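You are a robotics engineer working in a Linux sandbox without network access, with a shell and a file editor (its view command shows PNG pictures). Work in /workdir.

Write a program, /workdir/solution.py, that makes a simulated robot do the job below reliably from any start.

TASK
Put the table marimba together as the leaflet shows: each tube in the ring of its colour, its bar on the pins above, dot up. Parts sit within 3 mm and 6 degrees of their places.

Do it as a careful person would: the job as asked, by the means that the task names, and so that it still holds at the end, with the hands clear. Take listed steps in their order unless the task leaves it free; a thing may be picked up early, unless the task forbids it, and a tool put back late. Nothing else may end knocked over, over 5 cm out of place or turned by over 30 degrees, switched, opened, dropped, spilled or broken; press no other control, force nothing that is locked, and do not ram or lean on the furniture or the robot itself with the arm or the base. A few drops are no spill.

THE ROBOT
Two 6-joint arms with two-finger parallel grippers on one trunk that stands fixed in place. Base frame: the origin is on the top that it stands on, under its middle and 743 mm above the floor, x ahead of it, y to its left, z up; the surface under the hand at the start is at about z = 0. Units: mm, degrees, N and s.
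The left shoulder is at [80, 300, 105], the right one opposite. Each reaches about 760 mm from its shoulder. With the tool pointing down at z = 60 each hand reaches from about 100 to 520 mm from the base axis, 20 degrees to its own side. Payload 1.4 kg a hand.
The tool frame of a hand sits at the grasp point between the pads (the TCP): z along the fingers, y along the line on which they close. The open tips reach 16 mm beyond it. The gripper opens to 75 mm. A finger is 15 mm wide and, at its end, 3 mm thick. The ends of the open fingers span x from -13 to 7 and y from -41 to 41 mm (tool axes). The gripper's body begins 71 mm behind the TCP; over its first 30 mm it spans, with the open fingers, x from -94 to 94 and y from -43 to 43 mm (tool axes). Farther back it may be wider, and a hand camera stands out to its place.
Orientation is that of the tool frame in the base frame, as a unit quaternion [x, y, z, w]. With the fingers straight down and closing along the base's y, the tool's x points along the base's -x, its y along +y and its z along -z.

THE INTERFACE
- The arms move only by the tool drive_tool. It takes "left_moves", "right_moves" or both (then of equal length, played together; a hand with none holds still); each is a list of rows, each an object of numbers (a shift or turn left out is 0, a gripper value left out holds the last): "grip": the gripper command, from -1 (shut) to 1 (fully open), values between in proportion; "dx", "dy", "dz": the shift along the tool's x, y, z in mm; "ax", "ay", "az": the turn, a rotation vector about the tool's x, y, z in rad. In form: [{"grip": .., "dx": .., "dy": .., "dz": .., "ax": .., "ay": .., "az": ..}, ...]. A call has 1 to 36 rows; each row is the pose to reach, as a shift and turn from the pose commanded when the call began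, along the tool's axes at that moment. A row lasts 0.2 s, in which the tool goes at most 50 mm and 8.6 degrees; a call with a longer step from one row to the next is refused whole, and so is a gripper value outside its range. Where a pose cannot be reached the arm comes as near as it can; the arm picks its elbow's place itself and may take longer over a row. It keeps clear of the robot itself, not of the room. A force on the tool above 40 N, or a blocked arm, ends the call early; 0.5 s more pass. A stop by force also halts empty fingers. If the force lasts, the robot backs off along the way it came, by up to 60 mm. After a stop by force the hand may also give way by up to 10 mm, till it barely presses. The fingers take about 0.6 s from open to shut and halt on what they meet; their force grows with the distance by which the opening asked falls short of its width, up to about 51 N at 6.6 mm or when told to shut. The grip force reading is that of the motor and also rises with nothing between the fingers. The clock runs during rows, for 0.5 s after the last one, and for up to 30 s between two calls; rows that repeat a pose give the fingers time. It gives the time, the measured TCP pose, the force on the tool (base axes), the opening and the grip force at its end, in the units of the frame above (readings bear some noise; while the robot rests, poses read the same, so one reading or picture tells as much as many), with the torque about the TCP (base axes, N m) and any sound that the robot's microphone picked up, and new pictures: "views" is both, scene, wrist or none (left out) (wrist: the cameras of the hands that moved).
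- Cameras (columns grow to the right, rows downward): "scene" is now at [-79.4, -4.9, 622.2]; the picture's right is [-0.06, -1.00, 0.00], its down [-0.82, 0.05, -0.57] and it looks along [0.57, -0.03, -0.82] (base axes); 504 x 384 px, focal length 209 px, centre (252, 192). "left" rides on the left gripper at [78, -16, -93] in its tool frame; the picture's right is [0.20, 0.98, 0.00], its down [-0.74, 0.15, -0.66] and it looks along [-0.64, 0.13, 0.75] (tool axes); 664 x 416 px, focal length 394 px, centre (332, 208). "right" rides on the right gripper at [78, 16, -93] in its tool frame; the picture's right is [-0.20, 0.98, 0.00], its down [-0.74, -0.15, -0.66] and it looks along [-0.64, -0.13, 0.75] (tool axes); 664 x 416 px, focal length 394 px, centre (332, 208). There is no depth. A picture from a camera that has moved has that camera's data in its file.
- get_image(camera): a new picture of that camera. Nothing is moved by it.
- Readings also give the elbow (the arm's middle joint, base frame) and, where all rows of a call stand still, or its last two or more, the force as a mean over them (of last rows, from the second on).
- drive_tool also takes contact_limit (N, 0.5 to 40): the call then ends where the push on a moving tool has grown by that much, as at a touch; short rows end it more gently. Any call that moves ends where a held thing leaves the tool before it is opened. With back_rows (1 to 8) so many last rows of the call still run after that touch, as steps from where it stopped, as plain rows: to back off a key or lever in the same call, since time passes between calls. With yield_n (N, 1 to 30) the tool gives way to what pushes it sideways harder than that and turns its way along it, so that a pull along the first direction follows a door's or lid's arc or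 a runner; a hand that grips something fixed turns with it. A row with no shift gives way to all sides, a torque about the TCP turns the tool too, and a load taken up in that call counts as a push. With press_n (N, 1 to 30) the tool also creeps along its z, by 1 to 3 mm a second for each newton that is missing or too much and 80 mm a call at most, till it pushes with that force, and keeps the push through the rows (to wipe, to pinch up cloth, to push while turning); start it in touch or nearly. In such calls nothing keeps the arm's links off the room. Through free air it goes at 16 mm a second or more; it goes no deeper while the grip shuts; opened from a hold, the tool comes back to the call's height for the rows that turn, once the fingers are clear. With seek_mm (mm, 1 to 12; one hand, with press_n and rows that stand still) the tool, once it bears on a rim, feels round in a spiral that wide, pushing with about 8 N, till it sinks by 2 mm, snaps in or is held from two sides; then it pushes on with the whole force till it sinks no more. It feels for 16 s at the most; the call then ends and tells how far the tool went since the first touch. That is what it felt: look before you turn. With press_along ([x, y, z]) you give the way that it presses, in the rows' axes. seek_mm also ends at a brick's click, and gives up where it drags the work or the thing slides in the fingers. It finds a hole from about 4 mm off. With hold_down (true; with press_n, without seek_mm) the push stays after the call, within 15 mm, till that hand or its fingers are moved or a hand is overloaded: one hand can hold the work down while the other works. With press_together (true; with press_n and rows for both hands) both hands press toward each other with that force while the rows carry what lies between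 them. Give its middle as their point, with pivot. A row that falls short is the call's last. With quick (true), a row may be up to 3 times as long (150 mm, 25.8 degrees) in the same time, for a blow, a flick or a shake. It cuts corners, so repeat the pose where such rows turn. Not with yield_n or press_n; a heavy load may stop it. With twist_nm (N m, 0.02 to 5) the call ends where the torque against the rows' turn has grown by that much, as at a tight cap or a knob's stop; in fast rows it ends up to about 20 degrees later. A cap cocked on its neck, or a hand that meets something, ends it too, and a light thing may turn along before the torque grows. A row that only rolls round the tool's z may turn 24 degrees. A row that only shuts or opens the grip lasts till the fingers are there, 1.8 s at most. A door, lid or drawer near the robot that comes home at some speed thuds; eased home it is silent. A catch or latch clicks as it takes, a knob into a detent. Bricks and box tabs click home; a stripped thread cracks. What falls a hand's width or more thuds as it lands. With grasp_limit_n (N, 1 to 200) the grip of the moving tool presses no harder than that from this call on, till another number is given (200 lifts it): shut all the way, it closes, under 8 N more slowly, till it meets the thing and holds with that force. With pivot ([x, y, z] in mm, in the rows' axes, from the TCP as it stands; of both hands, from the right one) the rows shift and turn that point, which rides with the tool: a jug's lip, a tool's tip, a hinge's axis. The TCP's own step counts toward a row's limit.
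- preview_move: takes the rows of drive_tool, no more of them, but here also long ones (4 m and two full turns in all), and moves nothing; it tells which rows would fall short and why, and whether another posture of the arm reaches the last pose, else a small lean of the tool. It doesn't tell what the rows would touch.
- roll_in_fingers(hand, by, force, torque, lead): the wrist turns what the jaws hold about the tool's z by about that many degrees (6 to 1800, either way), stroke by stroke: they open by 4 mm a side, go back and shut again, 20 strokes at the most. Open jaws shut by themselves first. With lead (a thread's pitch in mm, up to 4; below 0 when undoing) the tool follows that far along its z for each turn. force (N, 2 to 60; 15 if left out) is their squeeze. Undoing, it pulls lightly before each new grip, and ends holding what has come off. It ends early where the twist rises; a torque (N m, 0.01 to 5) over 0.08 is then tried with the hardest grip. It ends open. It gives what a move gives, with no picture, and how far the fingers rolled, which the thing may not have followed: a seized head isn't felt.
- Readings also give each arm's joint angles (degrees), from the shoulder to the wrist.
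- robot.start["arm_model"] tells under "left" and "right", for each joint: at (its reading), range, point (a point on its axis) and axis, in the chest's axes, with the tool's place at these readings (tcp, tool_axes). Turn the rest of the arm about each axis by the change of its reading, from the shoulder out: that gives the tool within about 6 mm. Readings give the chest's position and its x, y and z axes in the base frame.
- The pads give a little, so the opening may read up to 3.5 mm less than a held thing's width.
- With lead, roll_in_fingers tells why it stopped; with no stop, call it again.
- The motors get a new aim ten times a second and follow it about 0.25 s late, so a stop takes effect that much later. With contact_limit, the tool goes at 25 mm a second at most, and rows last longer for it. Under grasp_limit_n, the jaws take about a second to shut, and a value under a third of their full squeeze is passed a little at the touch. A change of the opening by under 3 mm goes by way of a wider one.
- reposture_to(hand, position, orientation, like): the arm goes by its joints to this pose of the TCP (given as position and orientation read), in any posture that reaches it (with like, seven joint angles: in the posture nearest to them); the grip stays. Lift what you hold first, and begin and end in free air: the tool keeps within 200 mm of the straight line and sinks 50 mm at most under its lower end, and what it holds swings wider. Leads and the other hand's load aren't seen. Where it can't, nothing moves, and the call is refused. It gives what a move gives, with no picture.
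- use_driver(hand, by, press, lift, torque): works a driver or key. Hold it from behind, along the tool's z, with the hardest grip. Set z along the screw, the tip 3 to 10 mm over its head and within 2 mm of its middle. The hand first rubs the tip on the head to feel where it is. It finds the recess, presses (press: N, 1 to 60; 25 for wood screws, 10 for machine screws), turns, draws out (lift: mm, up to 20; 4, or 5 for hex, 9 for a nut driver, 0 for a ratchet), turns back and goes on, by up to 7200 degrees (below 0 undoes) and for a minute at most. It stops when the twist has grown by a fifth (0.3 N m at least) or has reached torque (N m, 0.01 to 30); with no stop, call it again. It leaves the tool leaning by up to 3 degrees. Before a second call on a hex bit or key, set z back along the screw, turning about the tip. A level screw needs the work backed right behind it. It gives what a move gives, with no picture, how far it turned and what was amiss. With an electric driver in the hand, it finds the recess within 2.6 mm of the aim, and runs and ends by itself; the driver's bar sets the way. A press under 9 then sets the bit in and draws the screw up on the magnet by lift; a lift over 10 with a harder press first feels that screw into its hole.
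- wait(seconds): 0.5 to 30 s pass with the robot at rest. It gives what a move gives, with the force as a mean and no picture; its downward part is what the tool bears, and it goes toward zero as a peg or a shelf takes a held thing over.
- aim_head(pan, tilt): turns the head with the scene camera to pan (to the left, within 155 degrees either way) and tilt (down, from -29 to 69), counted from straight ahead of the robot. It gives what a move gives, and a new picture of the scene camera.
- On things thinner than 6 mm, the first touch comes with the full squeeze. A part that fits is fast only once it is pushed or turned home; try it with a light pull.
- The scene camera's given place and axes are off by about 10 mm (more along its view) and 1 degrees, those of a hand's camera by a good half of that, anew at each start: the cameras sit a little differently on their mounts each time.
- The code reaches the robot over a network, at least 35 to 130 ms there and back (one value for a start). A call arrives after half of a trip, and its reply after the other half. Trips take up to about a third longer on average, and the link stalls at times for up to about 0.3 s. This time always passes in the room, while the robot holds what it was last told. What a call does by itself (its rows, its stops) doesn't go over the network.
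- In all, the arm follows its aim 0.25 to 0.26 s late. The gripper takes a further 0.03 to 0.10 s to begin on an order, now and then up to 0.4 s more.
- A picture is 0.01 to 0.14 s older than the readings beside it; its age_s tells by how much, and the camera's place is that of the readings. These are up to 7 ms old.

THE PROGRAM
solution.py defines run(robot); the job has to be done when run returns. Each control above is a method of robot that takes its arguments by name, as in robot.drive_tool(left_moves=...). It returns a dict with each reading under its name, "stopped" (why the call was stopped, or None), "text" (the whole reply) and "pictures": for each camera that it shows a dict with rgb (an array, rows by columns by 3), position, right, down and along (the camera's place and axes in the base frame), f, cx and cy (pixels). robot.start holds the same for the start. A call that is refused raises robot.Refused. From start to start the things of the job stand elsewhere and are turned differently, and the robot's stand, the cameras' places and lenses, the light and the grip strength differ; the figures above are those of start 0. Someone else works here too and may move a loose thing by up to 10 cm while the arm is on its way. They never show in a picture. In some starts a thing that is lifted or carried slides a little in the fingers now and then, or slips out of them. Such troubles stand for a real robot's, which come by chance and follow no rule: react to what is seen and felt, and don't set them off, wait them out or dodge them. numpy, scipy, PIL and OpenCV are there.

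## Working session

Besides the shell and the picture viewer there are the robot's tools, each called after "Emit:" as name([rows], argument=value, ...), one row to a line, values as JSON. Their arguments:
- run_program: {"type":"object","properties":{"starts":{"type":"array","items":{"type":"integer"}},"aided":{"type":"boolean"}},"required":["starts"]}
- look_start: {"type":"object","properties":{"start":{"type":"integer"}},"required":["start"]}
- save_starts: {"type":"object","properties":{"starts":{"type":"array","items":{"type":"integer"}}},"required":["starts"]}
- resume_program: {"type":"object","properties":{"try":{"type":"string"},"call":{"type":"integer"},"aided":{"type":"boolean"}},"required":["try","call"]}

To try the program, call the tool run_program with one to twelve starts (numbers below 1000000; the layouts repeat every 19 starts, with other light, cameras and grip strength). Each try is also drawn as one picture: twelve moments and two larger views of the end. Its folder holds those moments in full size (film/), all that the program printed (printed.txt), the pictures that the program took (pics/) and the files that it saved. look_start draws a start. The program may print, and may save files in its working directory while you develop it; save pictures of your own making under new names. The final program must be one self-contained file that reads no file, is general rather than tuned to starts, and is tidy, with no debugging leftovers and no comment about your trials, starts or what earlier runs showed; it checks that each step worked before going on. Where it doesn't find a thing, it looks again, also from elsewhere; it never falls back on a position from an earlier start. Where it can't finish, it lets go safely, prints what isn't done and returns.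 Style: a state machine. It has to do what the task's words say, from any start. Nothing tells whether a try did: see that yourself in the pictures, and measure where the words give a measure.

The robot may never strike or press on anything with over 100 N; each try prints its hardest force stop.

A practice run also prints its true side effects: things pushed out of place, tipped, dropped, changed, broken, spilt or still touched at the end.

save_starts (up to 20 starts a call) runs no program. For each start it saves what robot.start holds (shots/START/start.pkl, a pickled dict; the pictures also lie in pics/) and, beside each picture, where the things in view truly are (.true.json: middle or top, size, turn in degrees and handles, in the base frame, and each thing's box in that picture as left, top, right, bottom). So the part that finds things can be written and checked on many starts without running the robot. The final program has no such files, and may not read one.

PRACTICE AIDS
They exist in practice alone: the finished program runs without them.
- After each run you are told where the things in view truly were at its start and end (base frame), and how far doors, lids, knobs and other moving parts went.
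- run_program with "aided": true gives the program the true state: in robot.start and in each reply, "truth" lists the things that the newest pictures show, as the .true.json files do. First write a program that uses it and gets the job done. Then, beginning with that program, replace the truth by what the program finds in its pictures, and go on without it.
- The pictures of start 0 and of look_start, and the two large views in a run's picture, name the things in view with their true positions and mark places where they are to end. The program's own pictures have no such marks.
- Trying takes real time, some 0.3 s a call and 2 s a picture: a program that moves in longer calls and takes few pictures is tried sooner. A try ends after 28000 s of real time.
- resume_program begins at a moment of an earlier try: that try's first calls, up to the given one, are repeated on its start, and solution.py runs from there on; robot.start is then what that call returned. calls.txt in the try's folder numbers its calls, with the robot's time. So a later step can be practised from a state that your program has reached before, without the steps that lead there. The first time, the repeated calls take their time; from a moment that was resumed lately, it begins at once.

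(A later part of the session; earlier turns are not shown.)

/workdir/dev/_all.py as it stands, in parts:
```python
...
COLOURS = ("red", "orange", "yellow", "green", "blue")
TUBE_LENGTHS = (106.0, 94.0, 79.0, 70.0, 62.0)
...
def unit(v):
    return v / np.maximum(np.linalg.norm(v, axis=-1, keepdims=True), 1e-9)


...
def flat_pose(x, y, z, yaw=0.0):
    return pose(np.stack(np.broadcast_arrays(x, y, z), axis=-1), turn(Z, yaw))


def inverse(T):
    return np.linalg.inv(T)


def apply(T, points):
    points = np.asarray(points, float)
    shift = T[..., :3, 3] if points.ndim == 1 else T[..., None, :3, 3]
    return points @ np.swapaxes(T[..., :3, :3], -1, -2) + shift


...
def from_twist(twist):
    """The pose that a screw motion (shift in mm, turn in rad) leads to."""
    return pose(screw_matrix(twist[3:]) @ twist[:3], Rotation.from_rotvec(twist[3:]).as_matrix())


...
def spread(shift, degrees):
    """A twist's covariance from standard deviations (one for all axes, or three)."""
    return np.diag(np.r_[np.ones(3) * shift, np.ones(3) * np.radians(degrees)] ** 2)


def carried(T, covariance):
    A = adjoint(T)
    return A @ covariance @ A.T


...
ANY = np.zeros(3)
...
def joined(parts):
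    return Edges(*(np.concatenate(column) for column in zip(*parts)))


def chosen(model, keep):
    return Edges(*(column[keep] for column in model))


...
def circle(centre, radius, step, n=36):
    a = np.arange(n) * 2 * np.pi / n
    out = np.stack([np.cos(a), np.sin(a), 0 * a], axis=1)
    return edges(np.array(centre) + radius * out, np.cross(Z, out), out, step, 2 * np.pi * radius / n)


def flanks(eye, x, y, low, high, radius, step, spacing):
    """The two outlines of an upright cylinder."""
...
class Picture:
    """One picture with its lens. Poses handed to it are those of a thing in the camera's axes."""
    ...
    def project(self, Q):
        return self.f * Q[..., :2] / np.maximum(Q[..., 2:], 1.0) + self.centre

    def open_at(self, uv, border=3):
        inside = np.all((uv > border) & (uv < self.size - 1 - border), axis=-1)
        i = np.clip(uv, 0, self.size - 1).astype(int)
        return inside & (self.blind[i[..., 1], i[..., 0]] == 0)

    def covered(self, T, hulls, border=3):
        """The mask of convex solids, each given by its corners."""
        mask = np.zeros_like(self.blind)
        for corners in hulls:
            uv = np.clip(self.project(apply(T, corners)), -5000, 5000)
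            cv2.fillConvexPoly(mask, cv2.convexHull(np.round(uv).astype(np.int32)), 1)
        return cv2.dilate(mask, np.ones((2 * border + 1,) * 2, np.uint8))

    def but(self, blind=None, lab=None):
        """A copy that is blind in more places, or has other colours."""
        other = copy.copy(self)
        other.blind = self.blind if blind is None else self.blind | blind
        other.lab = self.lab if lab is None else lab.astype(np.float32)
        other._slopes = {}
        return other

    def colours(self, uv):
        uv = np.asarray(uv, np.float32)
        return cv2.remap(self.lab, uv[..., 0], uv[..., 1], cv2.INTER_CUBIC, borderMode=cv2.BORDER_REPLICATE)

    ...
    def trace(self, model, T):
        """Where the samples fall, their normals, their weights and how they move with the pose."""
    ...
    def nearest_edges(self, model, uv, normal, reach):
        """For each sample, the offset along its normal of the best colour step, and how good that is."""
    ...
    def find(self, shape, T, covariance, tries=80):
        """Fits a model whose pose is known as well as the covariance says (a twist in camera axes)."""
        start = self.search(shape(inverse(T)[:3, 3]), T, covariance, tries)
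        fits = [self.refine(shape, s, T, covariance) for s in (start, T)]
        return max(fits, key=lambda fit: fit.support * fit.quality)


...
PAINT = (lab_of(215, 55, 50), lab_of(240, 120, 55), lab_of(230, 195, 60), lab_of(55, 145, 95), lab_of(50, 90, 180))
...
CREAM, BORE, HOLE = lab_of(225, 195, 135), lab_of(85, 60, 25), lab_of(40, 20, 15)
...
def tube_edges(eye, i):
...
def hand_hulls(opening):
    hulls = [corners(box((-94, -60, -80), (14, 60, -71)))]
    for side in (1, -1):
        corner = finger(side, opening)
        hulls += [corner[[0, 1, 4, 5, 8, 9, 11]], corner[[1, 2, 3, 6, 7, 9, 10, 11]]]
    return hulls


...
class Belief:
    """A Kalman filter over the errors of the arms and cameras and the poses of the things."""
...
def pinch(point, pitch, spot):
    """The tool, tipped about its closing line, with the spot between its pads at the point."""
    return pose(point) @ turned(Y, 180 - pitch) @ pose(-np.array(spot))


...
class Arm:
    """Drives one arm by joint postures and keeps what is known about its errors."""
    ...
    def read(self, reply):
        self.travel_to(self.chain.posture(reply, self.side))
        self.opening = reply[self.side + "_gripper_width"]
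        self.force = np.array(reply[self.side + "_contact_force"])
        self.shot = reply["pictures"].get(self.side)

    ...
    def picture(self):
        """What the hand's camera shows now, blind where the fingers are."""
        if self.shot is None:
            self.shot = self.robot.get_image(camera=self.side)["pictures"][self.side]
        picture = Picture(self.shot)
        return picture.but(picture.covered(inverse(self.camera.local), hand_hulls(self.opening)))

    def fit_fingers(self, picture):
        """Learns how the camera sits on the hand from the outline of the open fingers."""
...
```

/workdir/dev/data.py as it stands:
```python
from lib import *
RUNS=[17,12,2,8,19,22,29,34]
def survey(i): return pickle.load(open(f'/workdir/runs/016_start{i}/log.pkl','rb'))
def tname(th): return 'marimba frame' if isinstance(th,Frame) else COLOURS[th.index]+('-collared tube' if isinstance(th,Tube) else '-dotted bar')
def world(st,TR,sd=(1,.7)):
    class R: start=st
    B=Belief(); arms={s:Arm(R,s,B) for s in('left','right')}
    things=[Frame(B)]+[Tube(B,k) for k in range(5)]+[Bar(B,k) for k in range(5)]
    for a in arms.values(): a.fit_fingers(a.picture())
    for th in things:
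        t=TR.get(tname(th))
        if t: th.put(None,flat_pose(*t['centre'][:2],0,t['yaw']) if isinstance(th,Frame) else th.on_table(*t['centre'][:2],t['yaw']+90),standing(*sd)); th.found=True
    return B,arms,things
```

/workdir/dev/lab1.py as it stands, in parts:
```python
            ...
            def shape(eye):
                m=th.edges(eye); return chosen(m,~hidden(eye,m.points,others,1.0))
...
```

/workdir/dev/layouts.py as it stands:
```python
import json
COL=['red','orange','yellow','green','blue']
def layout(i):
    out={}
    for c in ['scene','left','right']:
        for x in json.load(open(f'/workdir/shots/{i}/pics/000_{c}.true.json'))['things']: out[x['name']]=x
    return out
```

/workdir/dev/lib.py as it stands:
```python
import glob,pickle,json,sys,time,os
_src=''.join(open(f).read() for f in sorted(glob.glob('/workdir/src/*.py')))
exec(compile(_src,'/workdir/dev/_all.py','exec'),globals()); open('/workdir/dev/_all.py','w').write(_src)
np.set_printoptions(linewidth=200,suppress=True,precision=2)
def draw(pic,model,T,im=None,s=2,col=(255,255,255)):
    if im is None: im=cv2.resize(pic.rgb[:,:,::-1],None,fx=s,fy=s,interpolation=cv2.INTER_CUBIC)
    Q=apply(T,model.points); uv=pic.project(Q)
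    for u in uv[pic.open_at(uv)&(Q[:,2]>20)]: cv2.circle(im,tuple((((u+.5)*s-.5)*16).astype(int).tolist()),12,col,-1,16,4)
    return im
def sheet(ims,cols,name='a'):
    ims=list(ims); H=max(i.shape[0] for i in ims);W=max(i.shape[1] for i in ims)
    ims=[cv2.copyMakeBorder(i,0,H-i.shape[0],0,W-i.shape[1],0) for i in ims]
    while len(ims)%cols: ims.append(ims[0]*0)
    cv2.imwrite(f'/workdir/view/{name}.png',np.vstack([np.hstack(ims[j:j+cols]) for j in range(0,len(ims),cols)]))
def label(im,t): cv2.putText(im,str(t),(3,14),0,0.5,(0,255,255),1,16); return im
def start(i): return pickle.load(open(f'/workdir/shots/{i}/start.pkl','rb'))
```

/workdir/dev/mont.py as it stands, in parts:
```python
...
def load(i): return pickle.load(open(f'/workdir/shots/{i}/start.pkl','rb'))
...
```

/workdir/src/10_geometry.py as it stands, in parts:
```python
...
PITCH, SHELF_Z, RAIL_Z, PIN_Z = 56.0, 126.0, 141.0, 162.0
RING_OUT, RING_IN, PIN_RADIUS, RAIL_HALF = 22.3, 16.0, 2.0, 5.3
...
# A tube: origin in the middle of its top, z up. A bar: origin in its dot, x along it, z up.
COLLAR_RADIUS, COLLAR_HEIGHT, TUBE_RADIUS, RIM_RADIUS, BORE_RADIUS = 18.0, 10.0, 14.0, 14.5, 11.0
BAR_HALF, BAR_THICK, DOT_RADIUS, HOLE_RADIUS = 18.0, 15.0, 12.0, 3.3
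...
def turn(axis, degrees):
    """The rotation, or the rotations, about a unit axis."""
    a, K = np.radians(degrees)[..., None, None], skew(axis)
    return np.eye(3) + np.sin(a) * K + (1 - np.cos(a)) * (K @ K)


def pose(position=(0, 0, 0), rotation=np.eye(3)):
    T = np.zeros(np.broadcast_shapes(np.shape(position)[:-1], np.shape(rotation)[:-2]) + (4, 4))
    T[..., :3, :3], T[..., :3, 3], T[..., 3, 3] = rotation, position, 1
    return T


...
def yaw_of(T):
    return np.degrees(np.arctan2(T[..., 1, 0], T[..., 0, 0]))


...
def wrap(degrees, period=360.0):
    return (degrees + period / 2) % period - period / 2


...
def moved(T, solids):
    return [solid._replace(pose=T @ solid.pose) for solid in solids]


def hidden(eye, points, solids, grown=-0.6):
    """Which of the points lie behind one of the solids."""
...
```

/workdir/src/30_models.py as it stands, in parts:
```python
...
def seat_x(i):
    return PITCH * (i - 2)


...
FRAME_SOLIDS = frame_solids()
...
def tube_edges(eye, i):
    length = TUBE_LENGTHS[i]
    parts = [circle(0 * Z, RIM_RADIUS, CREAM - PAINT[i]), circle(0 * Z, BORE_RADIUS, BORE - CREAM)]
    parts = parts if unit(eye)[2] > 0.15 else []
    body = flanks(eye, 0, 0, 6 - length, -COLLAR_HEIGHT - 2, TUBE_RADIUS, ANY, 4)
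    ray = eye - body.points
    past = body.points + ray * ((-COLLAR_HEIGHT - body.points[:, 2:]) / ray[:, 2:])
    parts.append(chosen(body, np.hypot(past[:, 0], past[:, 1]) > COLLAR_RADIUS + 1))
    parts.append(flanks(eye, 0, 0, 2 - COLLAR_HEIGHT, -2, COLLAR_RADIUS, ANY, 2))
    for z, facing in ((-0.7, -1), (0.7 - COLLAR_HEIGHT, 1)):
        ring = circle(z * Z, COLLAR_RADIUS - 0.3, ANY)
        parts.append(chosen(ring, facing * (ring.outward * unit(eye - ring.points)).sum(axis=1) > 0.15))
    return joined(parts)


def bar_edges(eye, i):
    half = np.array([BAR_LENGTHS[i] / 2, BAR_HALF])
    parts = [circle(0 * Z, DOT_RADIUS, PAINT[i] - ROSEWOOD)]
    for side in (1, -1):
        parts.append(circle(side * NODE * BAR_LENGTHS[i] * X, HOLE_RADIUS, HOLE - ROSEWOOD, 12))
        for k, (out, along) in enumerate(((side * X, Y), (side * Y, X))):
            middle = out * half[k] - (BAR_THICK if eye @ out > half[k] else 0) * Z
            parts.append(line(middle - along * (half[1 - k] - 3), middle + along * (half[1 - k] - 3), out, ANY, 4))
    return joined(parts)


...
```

View /workdir/view/a.png

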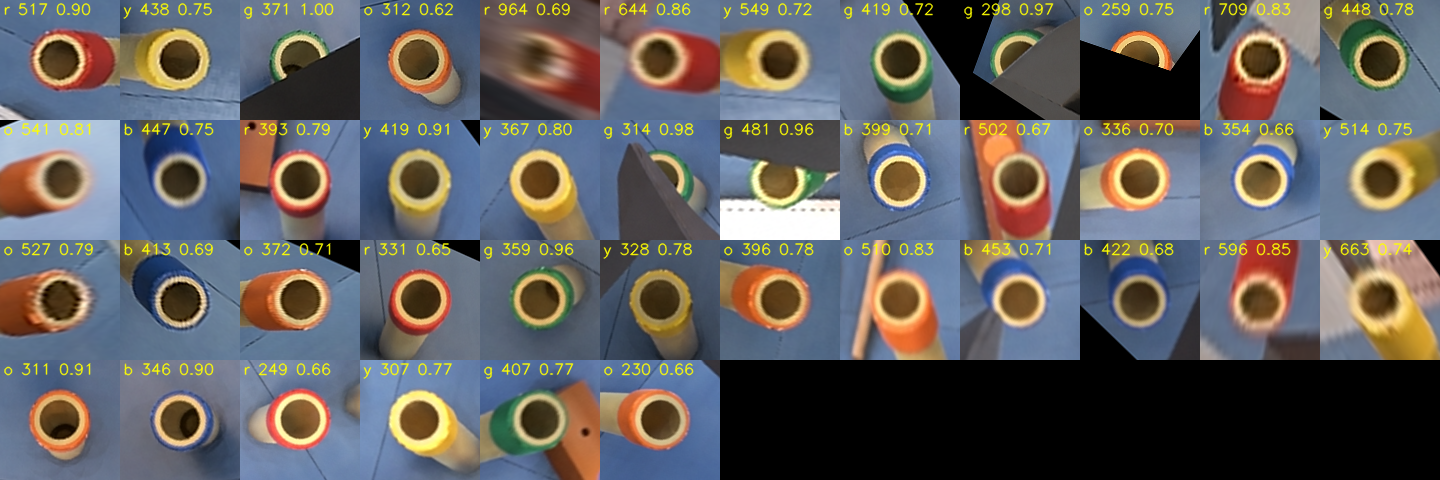

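```bash
cd /workdir/dev; cat > dim1.py <<'E'
from data import *
from collections import defaultdict
D=pickle.load(open('lab.pkl','rb'))
V=[]
for r in D:
    for n,(T,q,s) in r['fits'].items():
        if 'tube' in n and q>.6 and s>18 and T[2,3]<420: V.append((r['shot'],r['blind'],n,T))
L=pickle.load(open('/workdir/runs/012_start18/log.pkl','rb'))
C=[(l['shot'],l['blind'],l['name'],l['fit'][0]) for l in L if 'tube' in l['name'] and l['fit'][2]>.6]
print(len(V),len(C))
ims=[]
for shot,blind,n,T in C[:5]+V[:3]:
    pic=Picture(shot); pic.blind=blind; i=COLOURS.index(n.split()[0]); im=draw(pic,tube_edges(inverse(T)[:3,3],i),T,s=2)
    uv=pic.project(apply(T,np.array([[0,0,0],[0,0,-50.]]))).mean(0); h=int(pic.f*62/T[2,3])*2; u,v=(uv*2).astype(int); im=cv2.copyMakeBorder(im,600,600,600,600,0)[v+600-h:v+600+h,u+600-h:u+600+h]
    ims.append(cv2.resize(im,(400,400),interpolation=cv2.INTER_AREA))
sheet(ims,4)
E
python dim1.py
```

```text
Traceback (most recent call last):
  File "/workdir/dev/dim1.py", line 8, in <module>
    L=pickle.load(open('/workdir/runs/012_start18/log.pkl','rb'))
                  ~~~~^^^^^^^^^^^^^^^^^^^^^^^^^^^^^^^^^^^^^^^^^^
FileNotFoundError: [Errno 2] No such file or directory: '/workdir/runs/012_start18/log.pkl'
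```

View /workdir/view/a.png

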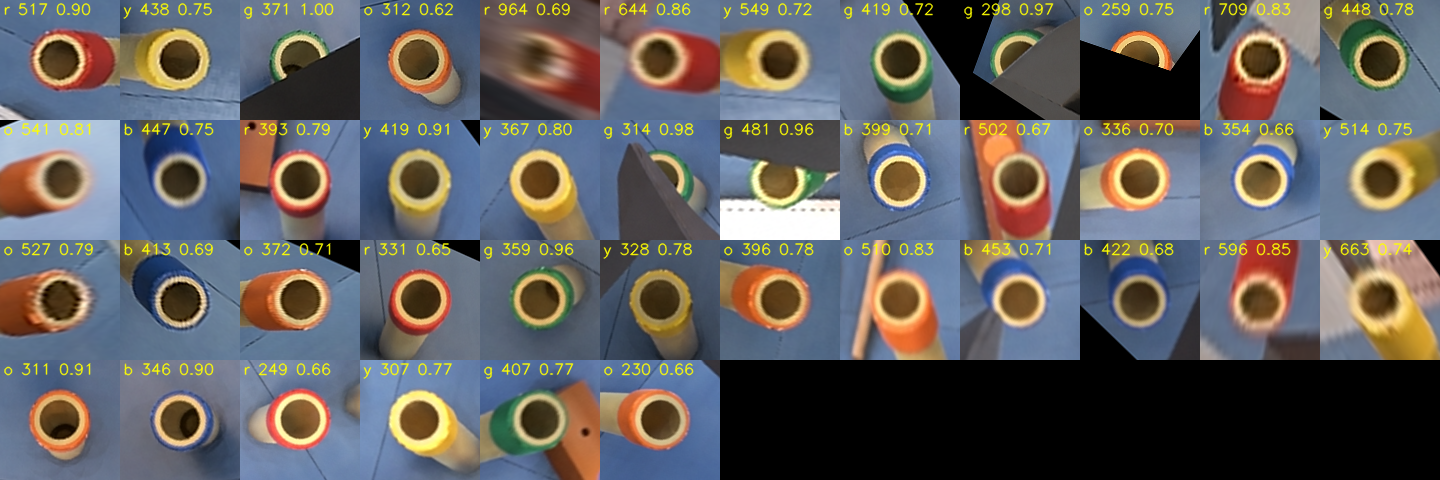

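```bash
cd /workdir/dev; ls ../runs/012_start18/pics | tail -8; sed -i '/012_start18/d; s/^C=.*/C=[]/; s/V\[:3\]/sorted(V,key=lambda v:v[3][2,3])[:8]/' dim1.py; python dim1.py
```

```text
046_left.json
046_left.png
052_left.json
052_left.png
053_left.json
053_left.png
055_left.json
055_left.png
81 0
```

View /workdir/view/a.png

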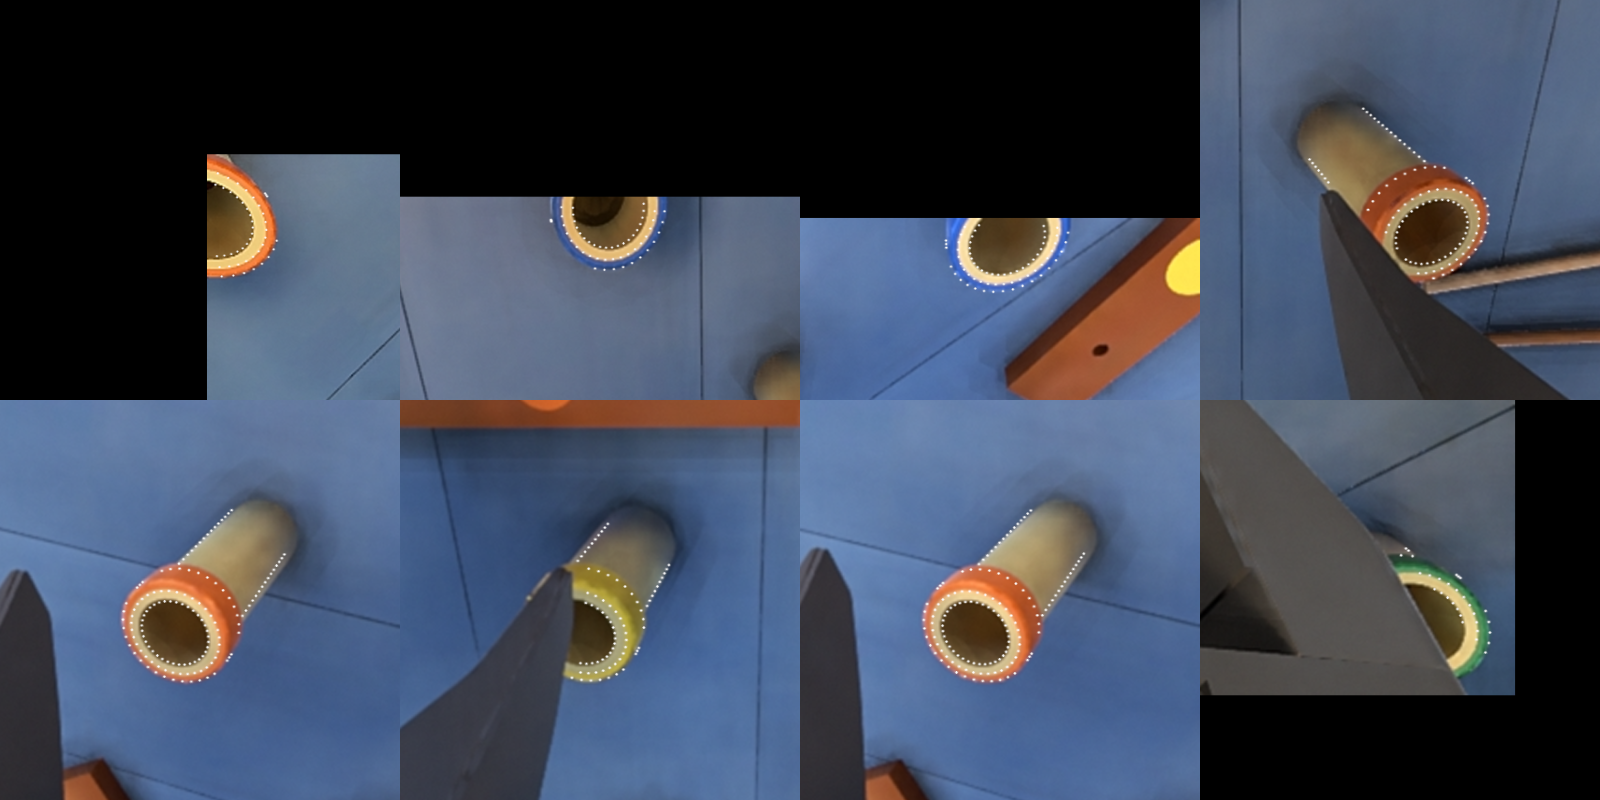

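```bash
cd /workdir/dev; head -30 ../runs/012_start18/printed.txt | cut -c1-100 | tail -22; ls ../runs/012_start18/pics/*.png | xargs -n1 basename | tr '\n' ' '; python - <<'E'
from lib import *
fs=sorted(glob.glob('../runs/012_start18/pics/*left.png'))[5:14]
sheet([label(cv2.resize(cv2.imread(f),(540,338),interpolation=cv2.INTER_AREA),f[-12:]) for f in fs],3)
E
```

```text
red tube left 4.2 [-4.  0. -4.] 25
  look red tube q 0.79 87 chi 4.1 [-3.  -7.9  8.1 -0.7  0.2 -1.3]
  near red tube q 0.79 103 chi 3.9 [-1.3 -0.1 -1.5  0.1  0.1  0.2]
  at red tube q 0.79 122 chi 9.0 [-1.2  0.1 -2.1  0.1  0.  -1.2]
  miss 2.7479590835632672
  width 34.1
  local-G [-1.   1.  -1.9  0.1  0.1 -1. ]
  held red tube q 0.87 117 chi 4.8 [-0.8 -1.6 -2.1  1.1 -0.3  0. ]
  held red tube q 0.87 119 chi 0.1 [ 0.  -0.1 -0.  -0.1 -0.1  0. ]
  over frame q 0.12 21 chi 15.9 [-27.4   2.2 -17.5   0.8   3.    4.3]
  held red tube q 0.87 119 chi 0.6 [ 0.   0.   0.  -0.1  0.   0. ]
  hover frame q 0.07 29 chi 0.2 [ 1.1  0.  -1.1  0.2 -0.  -0.3]
  miss 14.29
  held red tube q 0.86 118 chi 1.4 [ 0.  -0.   0.  -0.1  0.   0. ]
  hover frame q 0.06 23 chi 34.7 [  0.8  21.  -24.8   2.4   3.2   4.8]
  miss 11.48
  held red tube q 0.87 117 chi 1.6 [ 0.1 -0.1  0.1 -0.1  0.   0. ]
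  hover frame q 0.08 35 chi 31.5 [-19.4  -0.6 -26.2   1.7   3.5   3.6]
  miss 9.73
  held red tube q 0.1 13 chi 0.2 [-0.  -0.1 -0.1 -0.  -0.   0. ]
  engage frame q 0.08 39 chi 0.9 [ 1.9 -0.2  1.1  0.2 -0.5 -1.1]
  off [[-1.5, -7.9, 4.1]] [ 0.2 -0.9  2. ]
000_left.png 000_right.png 000_scene.png 004_scene.png 005_left.png 006_left.png 008_left.png 011_left.png 014_right.png 015_right.png 017_right.png 019_right.png 023_left.png 027_left.png 029_left.png 031_left.png 033_left.png 040_left.png 046_left.png 052_left.png 053_left.png 055_left.png 
```

View /workdir/view/a.png

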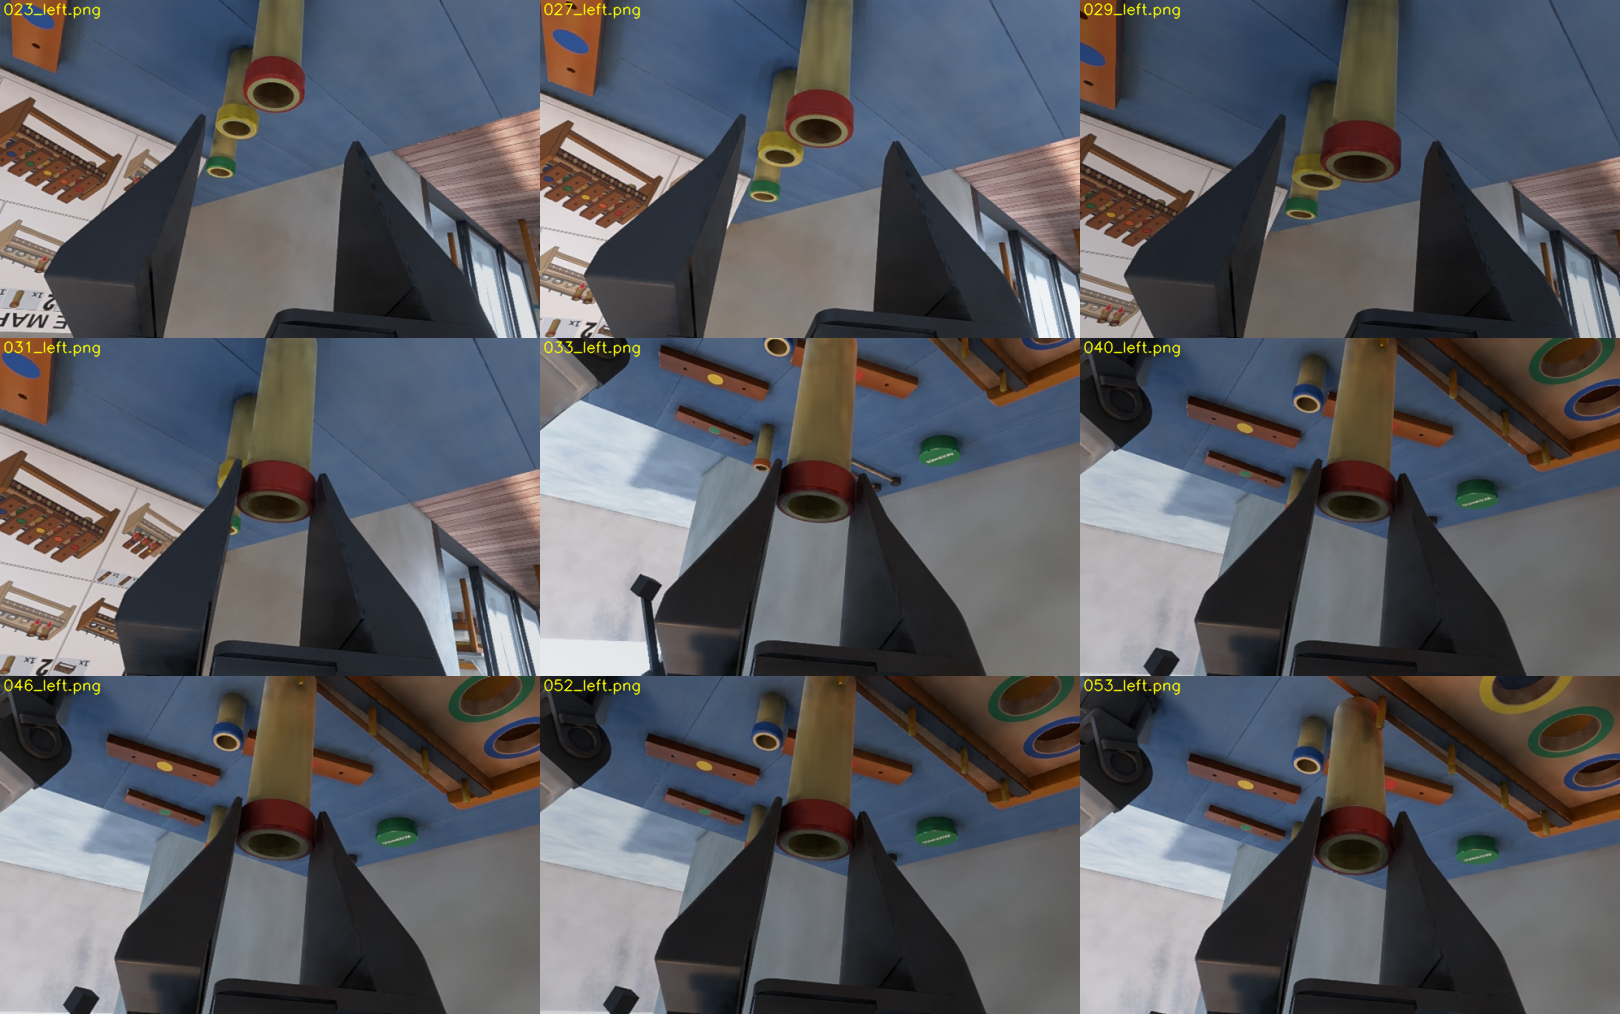

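```bash
cd /workdir/dev; cat > dim2.py <<'E'
from data import *
import lib
from scipy.optimize import least_squares
def load(f):
    j=json.load(open(f.replace('.png','.json'))); j['rgb']=cv2.imread(f)[:,:,::-1].copy(); return j
print(load('../runs/012_start18/pics/023_left.png').keys())
from layouts import layout
t=layout(18)['red-collared tube']; W=flat_pose(*t['centre'][:2],106)
V=[]
class R: start=start(18)
a=Arm(R,'left',Belief()); a.fit_fingers(a.picture())
for n in (23,27,29,31,33,53):
    pic=Picture(load(f'../runs/012_start18/pics/{n:03d}_left.png')); pic=pic.but(pic.covered(inverse(a.camera.local),hand_hulls(65 if n<30 else 34.5)))
    T=inverse(pic.told)@W if n<30 else inverse(a.camera.local)@inverse(pinch(-5*Z,25 if n<50 else 14,(-3,0,3)))
    f=pic.find(lambda e:tube_edges(e,0),T,carried(T,spread(10 if n<30 else 3,3)),400); print(n,f.quality); V.append([pic,f.pose,0])
for r in pickle.load(open('lab.pkl','rb')):
    for n,(T,q,s) in r['fits'].items():
        if 'tube' in n and q>.6 and s>35 and T[2,3]<330 and len(V)<22: pic=Picture(r['shot']); pic.blind=r['blind']; V.append([pic,T,COLOURS.index(n.split()[0])])
def model(eye,i,P):
    rim,bore,R,H,ct,cb,zr=P; length=TUBE_LENGTHS[i]
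    parts=[circle(zr*Z,rim,CREAM-PAINT[i]),circle(zr*Z,bore,BORE-CREAM),flanks(eye,0,0,6-length,-16,R,ANY,4),flanks(eye,0,0,-9,-3,18,ANY,2)]
    for z,facing,r in((-ct,-1,17.5),(-H,1,17.5)):
        parts.append(circle(z*Z,r,ANY))
    return parts
def mask(eye,parts):
    b=parts[2]; ray=eye-b.points; past=b.points+ray*((-12-b.points[:,2:])/ray[:,2:])
    return np.concatenate([np.ones(72,bool),np.hypot(past[:,0],past[:,1])>19,np.ones(len(parts[3].points),bool)]+[f*(r.outward*unit(eye-r.points)).sum(1)>.15 for r,f in zip(parts[4:],(-1,1))])
P=np.array([14.5,11,15,12,.7,0,0.])
for reach in(5,4,3,2,2):
    G=[]
    for pic,T,i in V:
        eye=inverse(T)[:3,3]; parts=model(eye,i,P); m=joined(parts); uv,nrm,w,_=pic.trace(m,T); k=mask(eye,parts)&pic.open_at(uv)
        off,mer=pic.nearest_edges(chosen(m,k),uv[k],nrm[k],reach); G.append((k,uv[k]+off[:,None]*nrm[k],nrm[k],np.sqrt(w[k]*np.clip(mer/.4,0,1))))
    def res(x):
        out=[x[5:7]*10]
        for n,((pic,T,i),(k,goal,nrm,w)) in enumerate(zip(V,G)):
            d=x[7+6*n:13+6*n]; T2=T@from_twist(d*[1,1,1,.02,.02,.02]); m=joined(model(inverse(T2)[:3,3],i,x[:7]))
            out+=[((pic.project(apply(T2,m.points[k]))-goal)*nrm).sum(1)*w,d*.1]
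        return np.concatenate(out)
    r=least_squares(res,np.r_[P,np.zeros(6*len(V))],loss='cauchy',f_scale=.5,max_nfev=6); P=r.x[:7]
    for n,v in enumerate(V): v[1]=v[1]@from_twist(r.x[7+6*n:13+6*n]*[1,1,1,.02,.02,.02])
    print(P,np.median(np.abs(r.fun)))
ims=[]
for pic,T,i in V[:8]:
    eye=inverse(T)[:3,3]; parts=model(eye,i,P); im=draw(pic,chosen(joined(parts),mask(eye,parts)),T,s=3)
    uv=pic.project(apply(T,np.array([[0,0,0],[0,0,-20.]]))).mean(0); h=int(pic.f*32/T[2,3])*3; u,v=(uv*3).astype(int); im=cv2.copyMakeBorder(im,600,600,600,600,0)[v+600-h:v+600+h,u+600-h:u+600+h]
    ims.append(cv2.resize(im,(360,360),interpolation=cv2.INTER_AREA))
sheet(ims,4)
E
time python dim2.py
```

```text
dict_keys(['position', 'right', 'down', 'along', 'f', 'cx', 'cy', 'age_s', 'rgb'])
23 0.8045849291246752
27 0.7840116677491616
29 0.7866454954572041
31 0.8679458376815008
33 0.8670402523094085
53 0.761232075333489
[14.8  11.57 14.31 12.16  0.49  0.    0.01] 0.1691919481598535
[14.96 11.68 14.95 13.1   0.44  0.   -0.  ] 0.09652270208272588
[14.96 11.69 14.96 13.05  0.42 -0.   -0.  ] 0.07788031649967529
[15.   11.72 14.99 13.13  0.38  0.   -0.  ] 0.0793175611521331
[15.   11.72 14.99 13.12  0.37 -0.   -0.  ] 0.07773065761803663
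real	2m25.512s
user	2m25.024s
sys	0m0.283s
```

View /workdir/view/a.png

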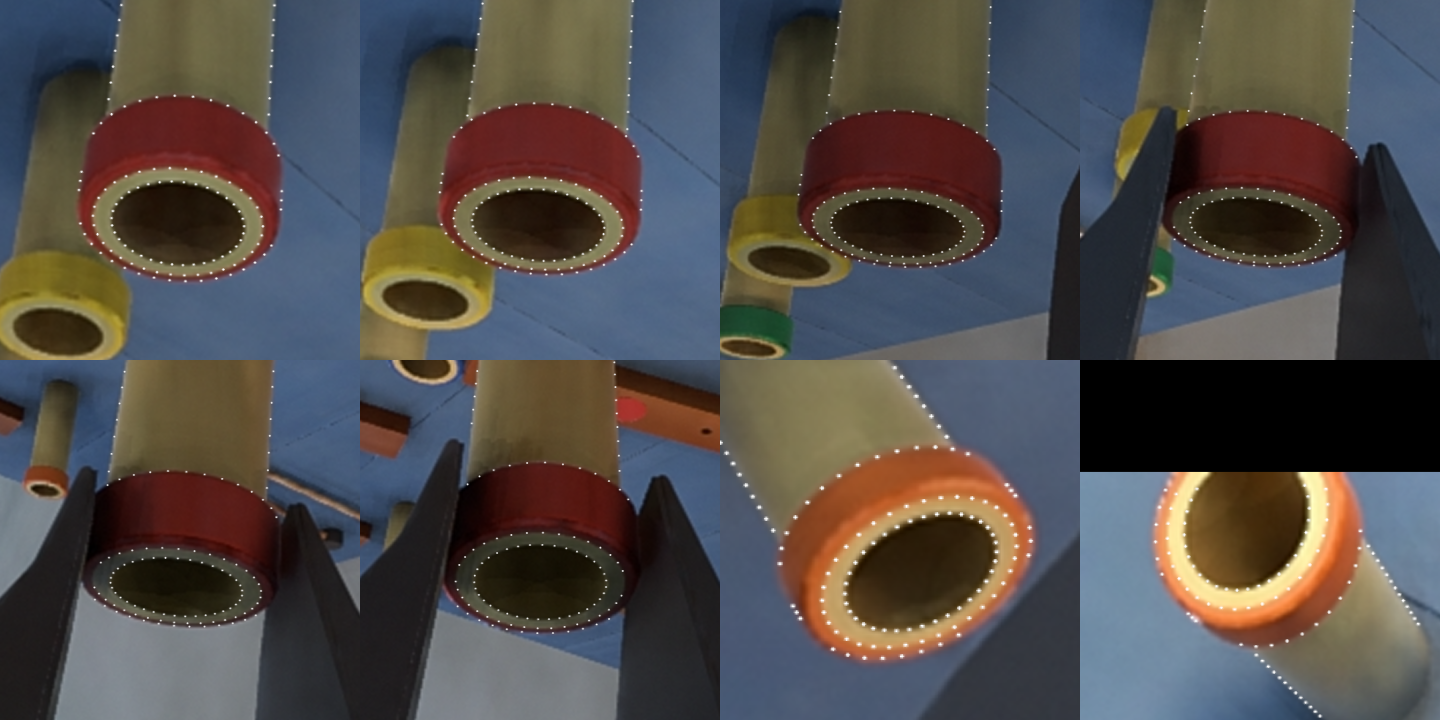

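```bash
cd /workdir; python - <<'E'
s=open('src/10_geometry.py').read()
s=s.replace("COLLAR_RADIUS, COLLAR_HEIGHT, TUBE_RADIUS, RIM_RADIUS, BORE_RADIUS = 18.0, 10.0, 14.0, 14.5, 11.0","COLLAR_RADIUS, COLLAR_HEIGHT, TUBE_RADIUS, BORE_RADIUS = 18.0, 13.5, 15.0, 11.7")
open('src/10_geometry.py','w').write(s)
s=open('src/30_models.py').read()
s=s.replace("RIM_RADIUS","TUBE_RADIUS").replace("((-0.7, -1), (0.7 - COLLAR_HEIGHT, 1))","((-0.4, -1), (0.4 - COLLAR_HEIGHT, 1))").replace("COLLAR_RADIUS - 0.3, ANY","COLLAR_RADIUS - 0.5, ANY").replace("flanks(eye, 0, 0, 2 - COLLAR_HEIGHT, -2, COLLAR_RADIUS","flanks(eye, 0, 0, 2.5 - COLLAR_HEIGHT, -2.5, COLLAR_RADIUS")
open('src/30_models.py','w').write(s)
E
cat > src/35_detect.py <<'E'


# ---------------------------------------------------------------- finding things anywhere in a picture

# A tint is (log red/green, log blue/green), which light and shade leave much as it is.
PAINT_TINTS = np.array([[1.03, -0.15], [0.68, -0.70], [0.20, -1.0], [-0.68, -0.43], [-0.48, 0.52]])
CREAM_TINT, ROSEWOOD_TINT, SHELF_TINT = np.array([[0.12, -0.35], [0.55, -0.48], [0.37, -0.38]])


def tints(rgb):
    """The tint and, as a third value, the log of the brightness."""
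    r, g, b = np.moveaxis(np.log(np.asarray(rgb, np.float32) + 8), -1, 0)
    return np.stack([r - g, b - g, (r + g + b) / 3], axis=-1)


def likeness(colours, tint, width):
    return np.exp(-0.5 * ((colours[..., :2] - tint) ** 2).sum(axis=-1) / width ** 2)


def woodiness(colours):
    return np.clip((colours[..., 0] - colours[..., 1] - 0.25) / 0.35, 0, 1) * (colours[..., 0] > 0.15)


def paint_at(picture, T, points):
    """The index of the paint that most of the points show, or None."""
    uv = picture.project(apply(T, points))
    u, v = np.round(uv[picture.open_at(uv)]).astype(int).T
    votes = likeness(tints(picture.rgb[v, u])[:, None], PAINT_TINTS, 0.17).sum(axis=0)
    return int(votes.argmax()) if votes.max() > 0.08 * len(u) > 0 else None


class Overhead:
    """A picture redrawn as if seen from straight above, true to scale at one height."""

    def __init__(self, picture, camera, z, step=2.0):
        self.eye, self.step = camera[:3, 3], step
        reach = np.clip(1.9 * (self.eye[2] - z), 50, 850)
        span = np.arange(-reach, reach, step)
        x, y = np.meshgrid(self.eye[0] + span, self.eye[1] + span, indexing="ij")
        points = np.dstack([x, y, np.full_like(x, z)])
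        Q = apply(inverse(camera), points)
        uv = picture.project(Q).astype(np.float32)
        seen = picture.open_at(uv) & (Q[..., 2] > 30) & (np.hypot(*np.meshgrid(span, span)) < reach)
        left, top, width, height = cv2.boundingRect(seen.astype(np.uint8))
        crop = np.s_[top:top + max(height, 2), left:left + max(width, 2)]
        self.points, self.seen = points[crop], seen[crop].astype(np.float32)
        self.colours = cv2.remap(tints(picture.rgb), uv[crop], None, cv2.INTER_LINEAR)

    def ring(self, inner, outer, values=None):
        """Around each place, the mean colour or value between two radii; zero where most is unseen."""
        values = self.colours if values is None else values[..., None].astype(np.float32)
        span = self.step * np.arange(-int(outer / self.step) - 1, int(outer / self.step) + 2)
        radius = np.hypot(*np.meshgrid(span, span))
        kernel = np.clip(np.minimum(radius - inner, outer - radius) / self.step + 0.5, 0, 1)
        sums = cv2.filter2D(np.dstack([values * self.seen[..., None], self.seen]), -1, kernel / kernel.sum(),
                            borderType=cv2.BORDER_CONSTANT)
        return np.squeeze(sums[..., :-1] / np.maximum(sums[..., -1:], 0.1) * (sums[..., -1:] > 0.55))

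    def at(self, values, xy):
        """The values at places on the plane; zero outside."""
        index = ((xy[..., :2] - self.points[0, 0, :2]) / self.step).astype(np.float32)
        flat = index.reshape(len(index), -1, 2)
        return cv2.remap(values.astype(np.float32), flat[..., 1], flat[..., 0], cv2.INTER_LINEAR).reshape(xy.shape[:-1])

    def peaks(self, score, least, most=8):
        """The places of the best local maxima."""
        size = int(20 / self.step) | 1
        score = score.astype(np.float32)
        i, j = np.nonzero((score >= cv2.dilate(score, np.ones((size, size), np.uint8))) & (score > least))
        order = np.argsort(-score[i, j])[:most]
        return self.points[i[order], j[order]]

    def raised(self, point, z):
        """Where the ray through a place on the plane meets another height."""
        return self.eye + (point - self.eye) * (z - self.eye[2]) / (point[2] - self.eye[2])


def spot_tubes(picture, camera):
    """Guesses (colour index, pose) at standing tubes: a pale rim around a dark bore."""
    view = Overhead(picture, camera, np.mean(TUBE_LENGTHS))
    bore, rim = view.ring(-2, 9), view.ring(12, 14.5)
    score = np.clip(rim[..., 2] - bore[..., 2], 0, 1) * (bore[..., 2] > 0) * likeness(rim, CREAM_TINT, 0.3)
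    for point in view.peaks(score, 0.25):
        for i, length in enumerate(TUBE_LENGTHS):
            T = pose(view.raised(point, length))
            if paint_at(picture, inverse(camera) @ T, collar_swatch(view.eye - T[:3, 3])) == i:
                yield i, T


def spot_bars(picture, camera, z=BAR_THICK):
    """Guesses (colour index, pose) at bars that lie dot up: a disc of paint on a strip of wood."""
    view = Overhead(picture, camera, z)
    dot, wood = view.ring(-2, 9), woodiness(view.colours) * view.seen
    around = view.ring(13.5, 17)
    contrast = np.clip(np.linalg.norm(dot - around, axis=-1) / 0.3, 0, 1) * view.ring(13.5, 17, wood) ** 2
    yaws = np.arange(0, 180, 3.0)
    strip = np.array([(x, y, 0) for x in np.arange(-70, 71, 7.0) for y in (-11, 11, -29, 29)])
    for i, tint in enumerate(PAINT_TINTS):
        paint = view.ring(-2, 10, likeness(view.colours, tint, 0.2))
        for point in view.peaks(contrast * paint * likeness(around, ROSEWOOD_TINT, 0.3), 0.25, 2):
            trials = flat_pose(*point, yaws)
            agreement = view.at(wood - view.seen / 2, apply(trials, strip)) @ np.sign(20 - np.abs(strip[:, 1]))
            yield i, trials[agreement.argmax()]


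def spot_frame(picture, camera, covered):
    """Guesses at the frame's pose: the row of coloured rings, or dots at the covered seats, on wood."""
    view, upper = (Overhead(picture, camera, z, 3.0) for z in (SHELF_Z, RAIL_Z + BAR_THICK))
    marks = []
    for i, tint in enumerate(PAINT_TINTS):
        plane, inner, outer = (upper, -3, DOT_RADIUS) if i in covered else (view, RING_IN, RING_OUT)
        paint = likeness(plane.colours, tint, 0.25)
        mark = np.clip(plane.ring(inner, outer, paint) - plane.ring(outer + 3, outer + 9, paint), 0, 0.4)
        marks.append(plane.at(cv2.dilate(mark, np.ones((3, 3), np.uint8)), view.points))
    wood = view.ring(-3, 45, woodiness(view.colours))
    marks = [np.sqrt(mark) * wood + 0.15 * wood for mark in marks]
    best, best_yaw = np.zeros_like(wood), np.zeros_like(wood)
    for yaw in np.arange(0, 360, 3.0):
        score = sum(view.at(mark, view.points + seat_x(i) * turn(Z, yaw)[:, 0]) for i, mark in enumerate(marks))
        best_yaw[score > best] = yaw
        best = np.maximum(best, score)
    for point in view.peaks(best, 1.0, 3):
        i, j = np.round((point - view.points[0, 0])[:2] / view.step).astype(int)
        yield flat_pose(point[0], point[1], 0, best_yaw[i, j])
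E
python - <<'E'
s=open('/workdir/src/30_models.py').read()
s=s.replace('''def bar_edges(eye, i):''','''def collar_swatch(eye):
    """Points on the paint of a tube's collar."""
    top, side = circle(0 * Z, COLLAR_RADIUS - 1.3, ANY), circle(-COLLAR_HEIGHT / 2 * Z, COLLAR_RADIUS, ANY, 72)
    return np.vstack([top.points, side.points[side.outward @ unit(eye) > 0.2]])


def bar_edges(eye, i):''')
open('/workdir/src/30_models.py','w').write(s)
E
cat > dev/d1.py <<'E'
from data import *
D=pickle.load(open('lab.pkl','rb')); tt=np.zeros(3); st=dict(tube=[0,0,0],bar=[0,0,0],frame=[0,0,0]); bad=[]
for n,r in enumerate(D):
    pic=Picture(r['shot']); pic.blind=r['blind']; C=r['camera']
    for k,(kind,fn) in enumerate((('tube',spot_tubes),('bar',spot_bars),('frame',lambda p,c:[(None,T) for T in spot_frame(p,c,())][:1]))):
        t=time.time(); G=list(fn(pic,C)); tt[k]+=time.time()-t; hit=set()
        for i,T in G:
            name='frame' if i is None else f'{COLOURS[i]} {kind}'; P=r['places'].get(name)
            if P is not None and np.linalg.norm(P[:3,3]-T[:3,3])<15 and (kind=='tube' or abs(wrap(yaw_of(P)-yaw_of(T),180 if kind=='bar' else 360))<8): hit.add(name)
            else: st[kind][2]+=1; bad.append((n,'false',name,T[:3,3]+(i is None)*126*Z))
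        for name,P in r['places'].items():
            if kind not in name: continue
            c=P[:3,3]+(kind=='frame')*126*Z; Q=apply(inverse(C),c+circle(0*Z,15 if kind!='frame' else 60,ANY).points); e=C[:3,3]-c
            if pic.open_at(pic.project(Q)).mean()>.9 and Q[0,2]>50 and unit(e)[2]>.5 and (kind=='frame' or not hidden(C[:3,3],c[None],moved(r['places']['frame'],FRAME_SOLIDS),8)[0]):
                st[kind][0]+=1
                if name not in hit: st[kind][1]+=1; bad.append((n,'miss',name,c))
print(st,'(visible, missed, false)',tt/len(D))
ims=[]
for n,w,name,c in sorted(bad,key=lambda b:b[1]!='miss')[:60]:
    r=D[n]; pic=Picture(r['shot']); u,v=pic.project(apply(inverse(r['camera']),c)).astype(int).clip(0,[663,415]); im=cv2.copyMakeBorder(pic.rgb[:,:,::-1],65,65,65,65,0)[v:v+130,u:u+130].copy()
    cv2.drawMarker(im,(65,65),(255,255,255),0,5); ims.append(label(im,w[0]+' '+name))
sheet(ims,12)
E
cd dev; time python d1.py
```

```text
{'tube': [104, 0, 218], 'bar': [123, 19, 244], 'frame': [10, 0, 17]} (visible, missed, false) [0.13 0.32 0.97]
real	1m55.665s
user	1m53.751s
sys	0m2.459s
```

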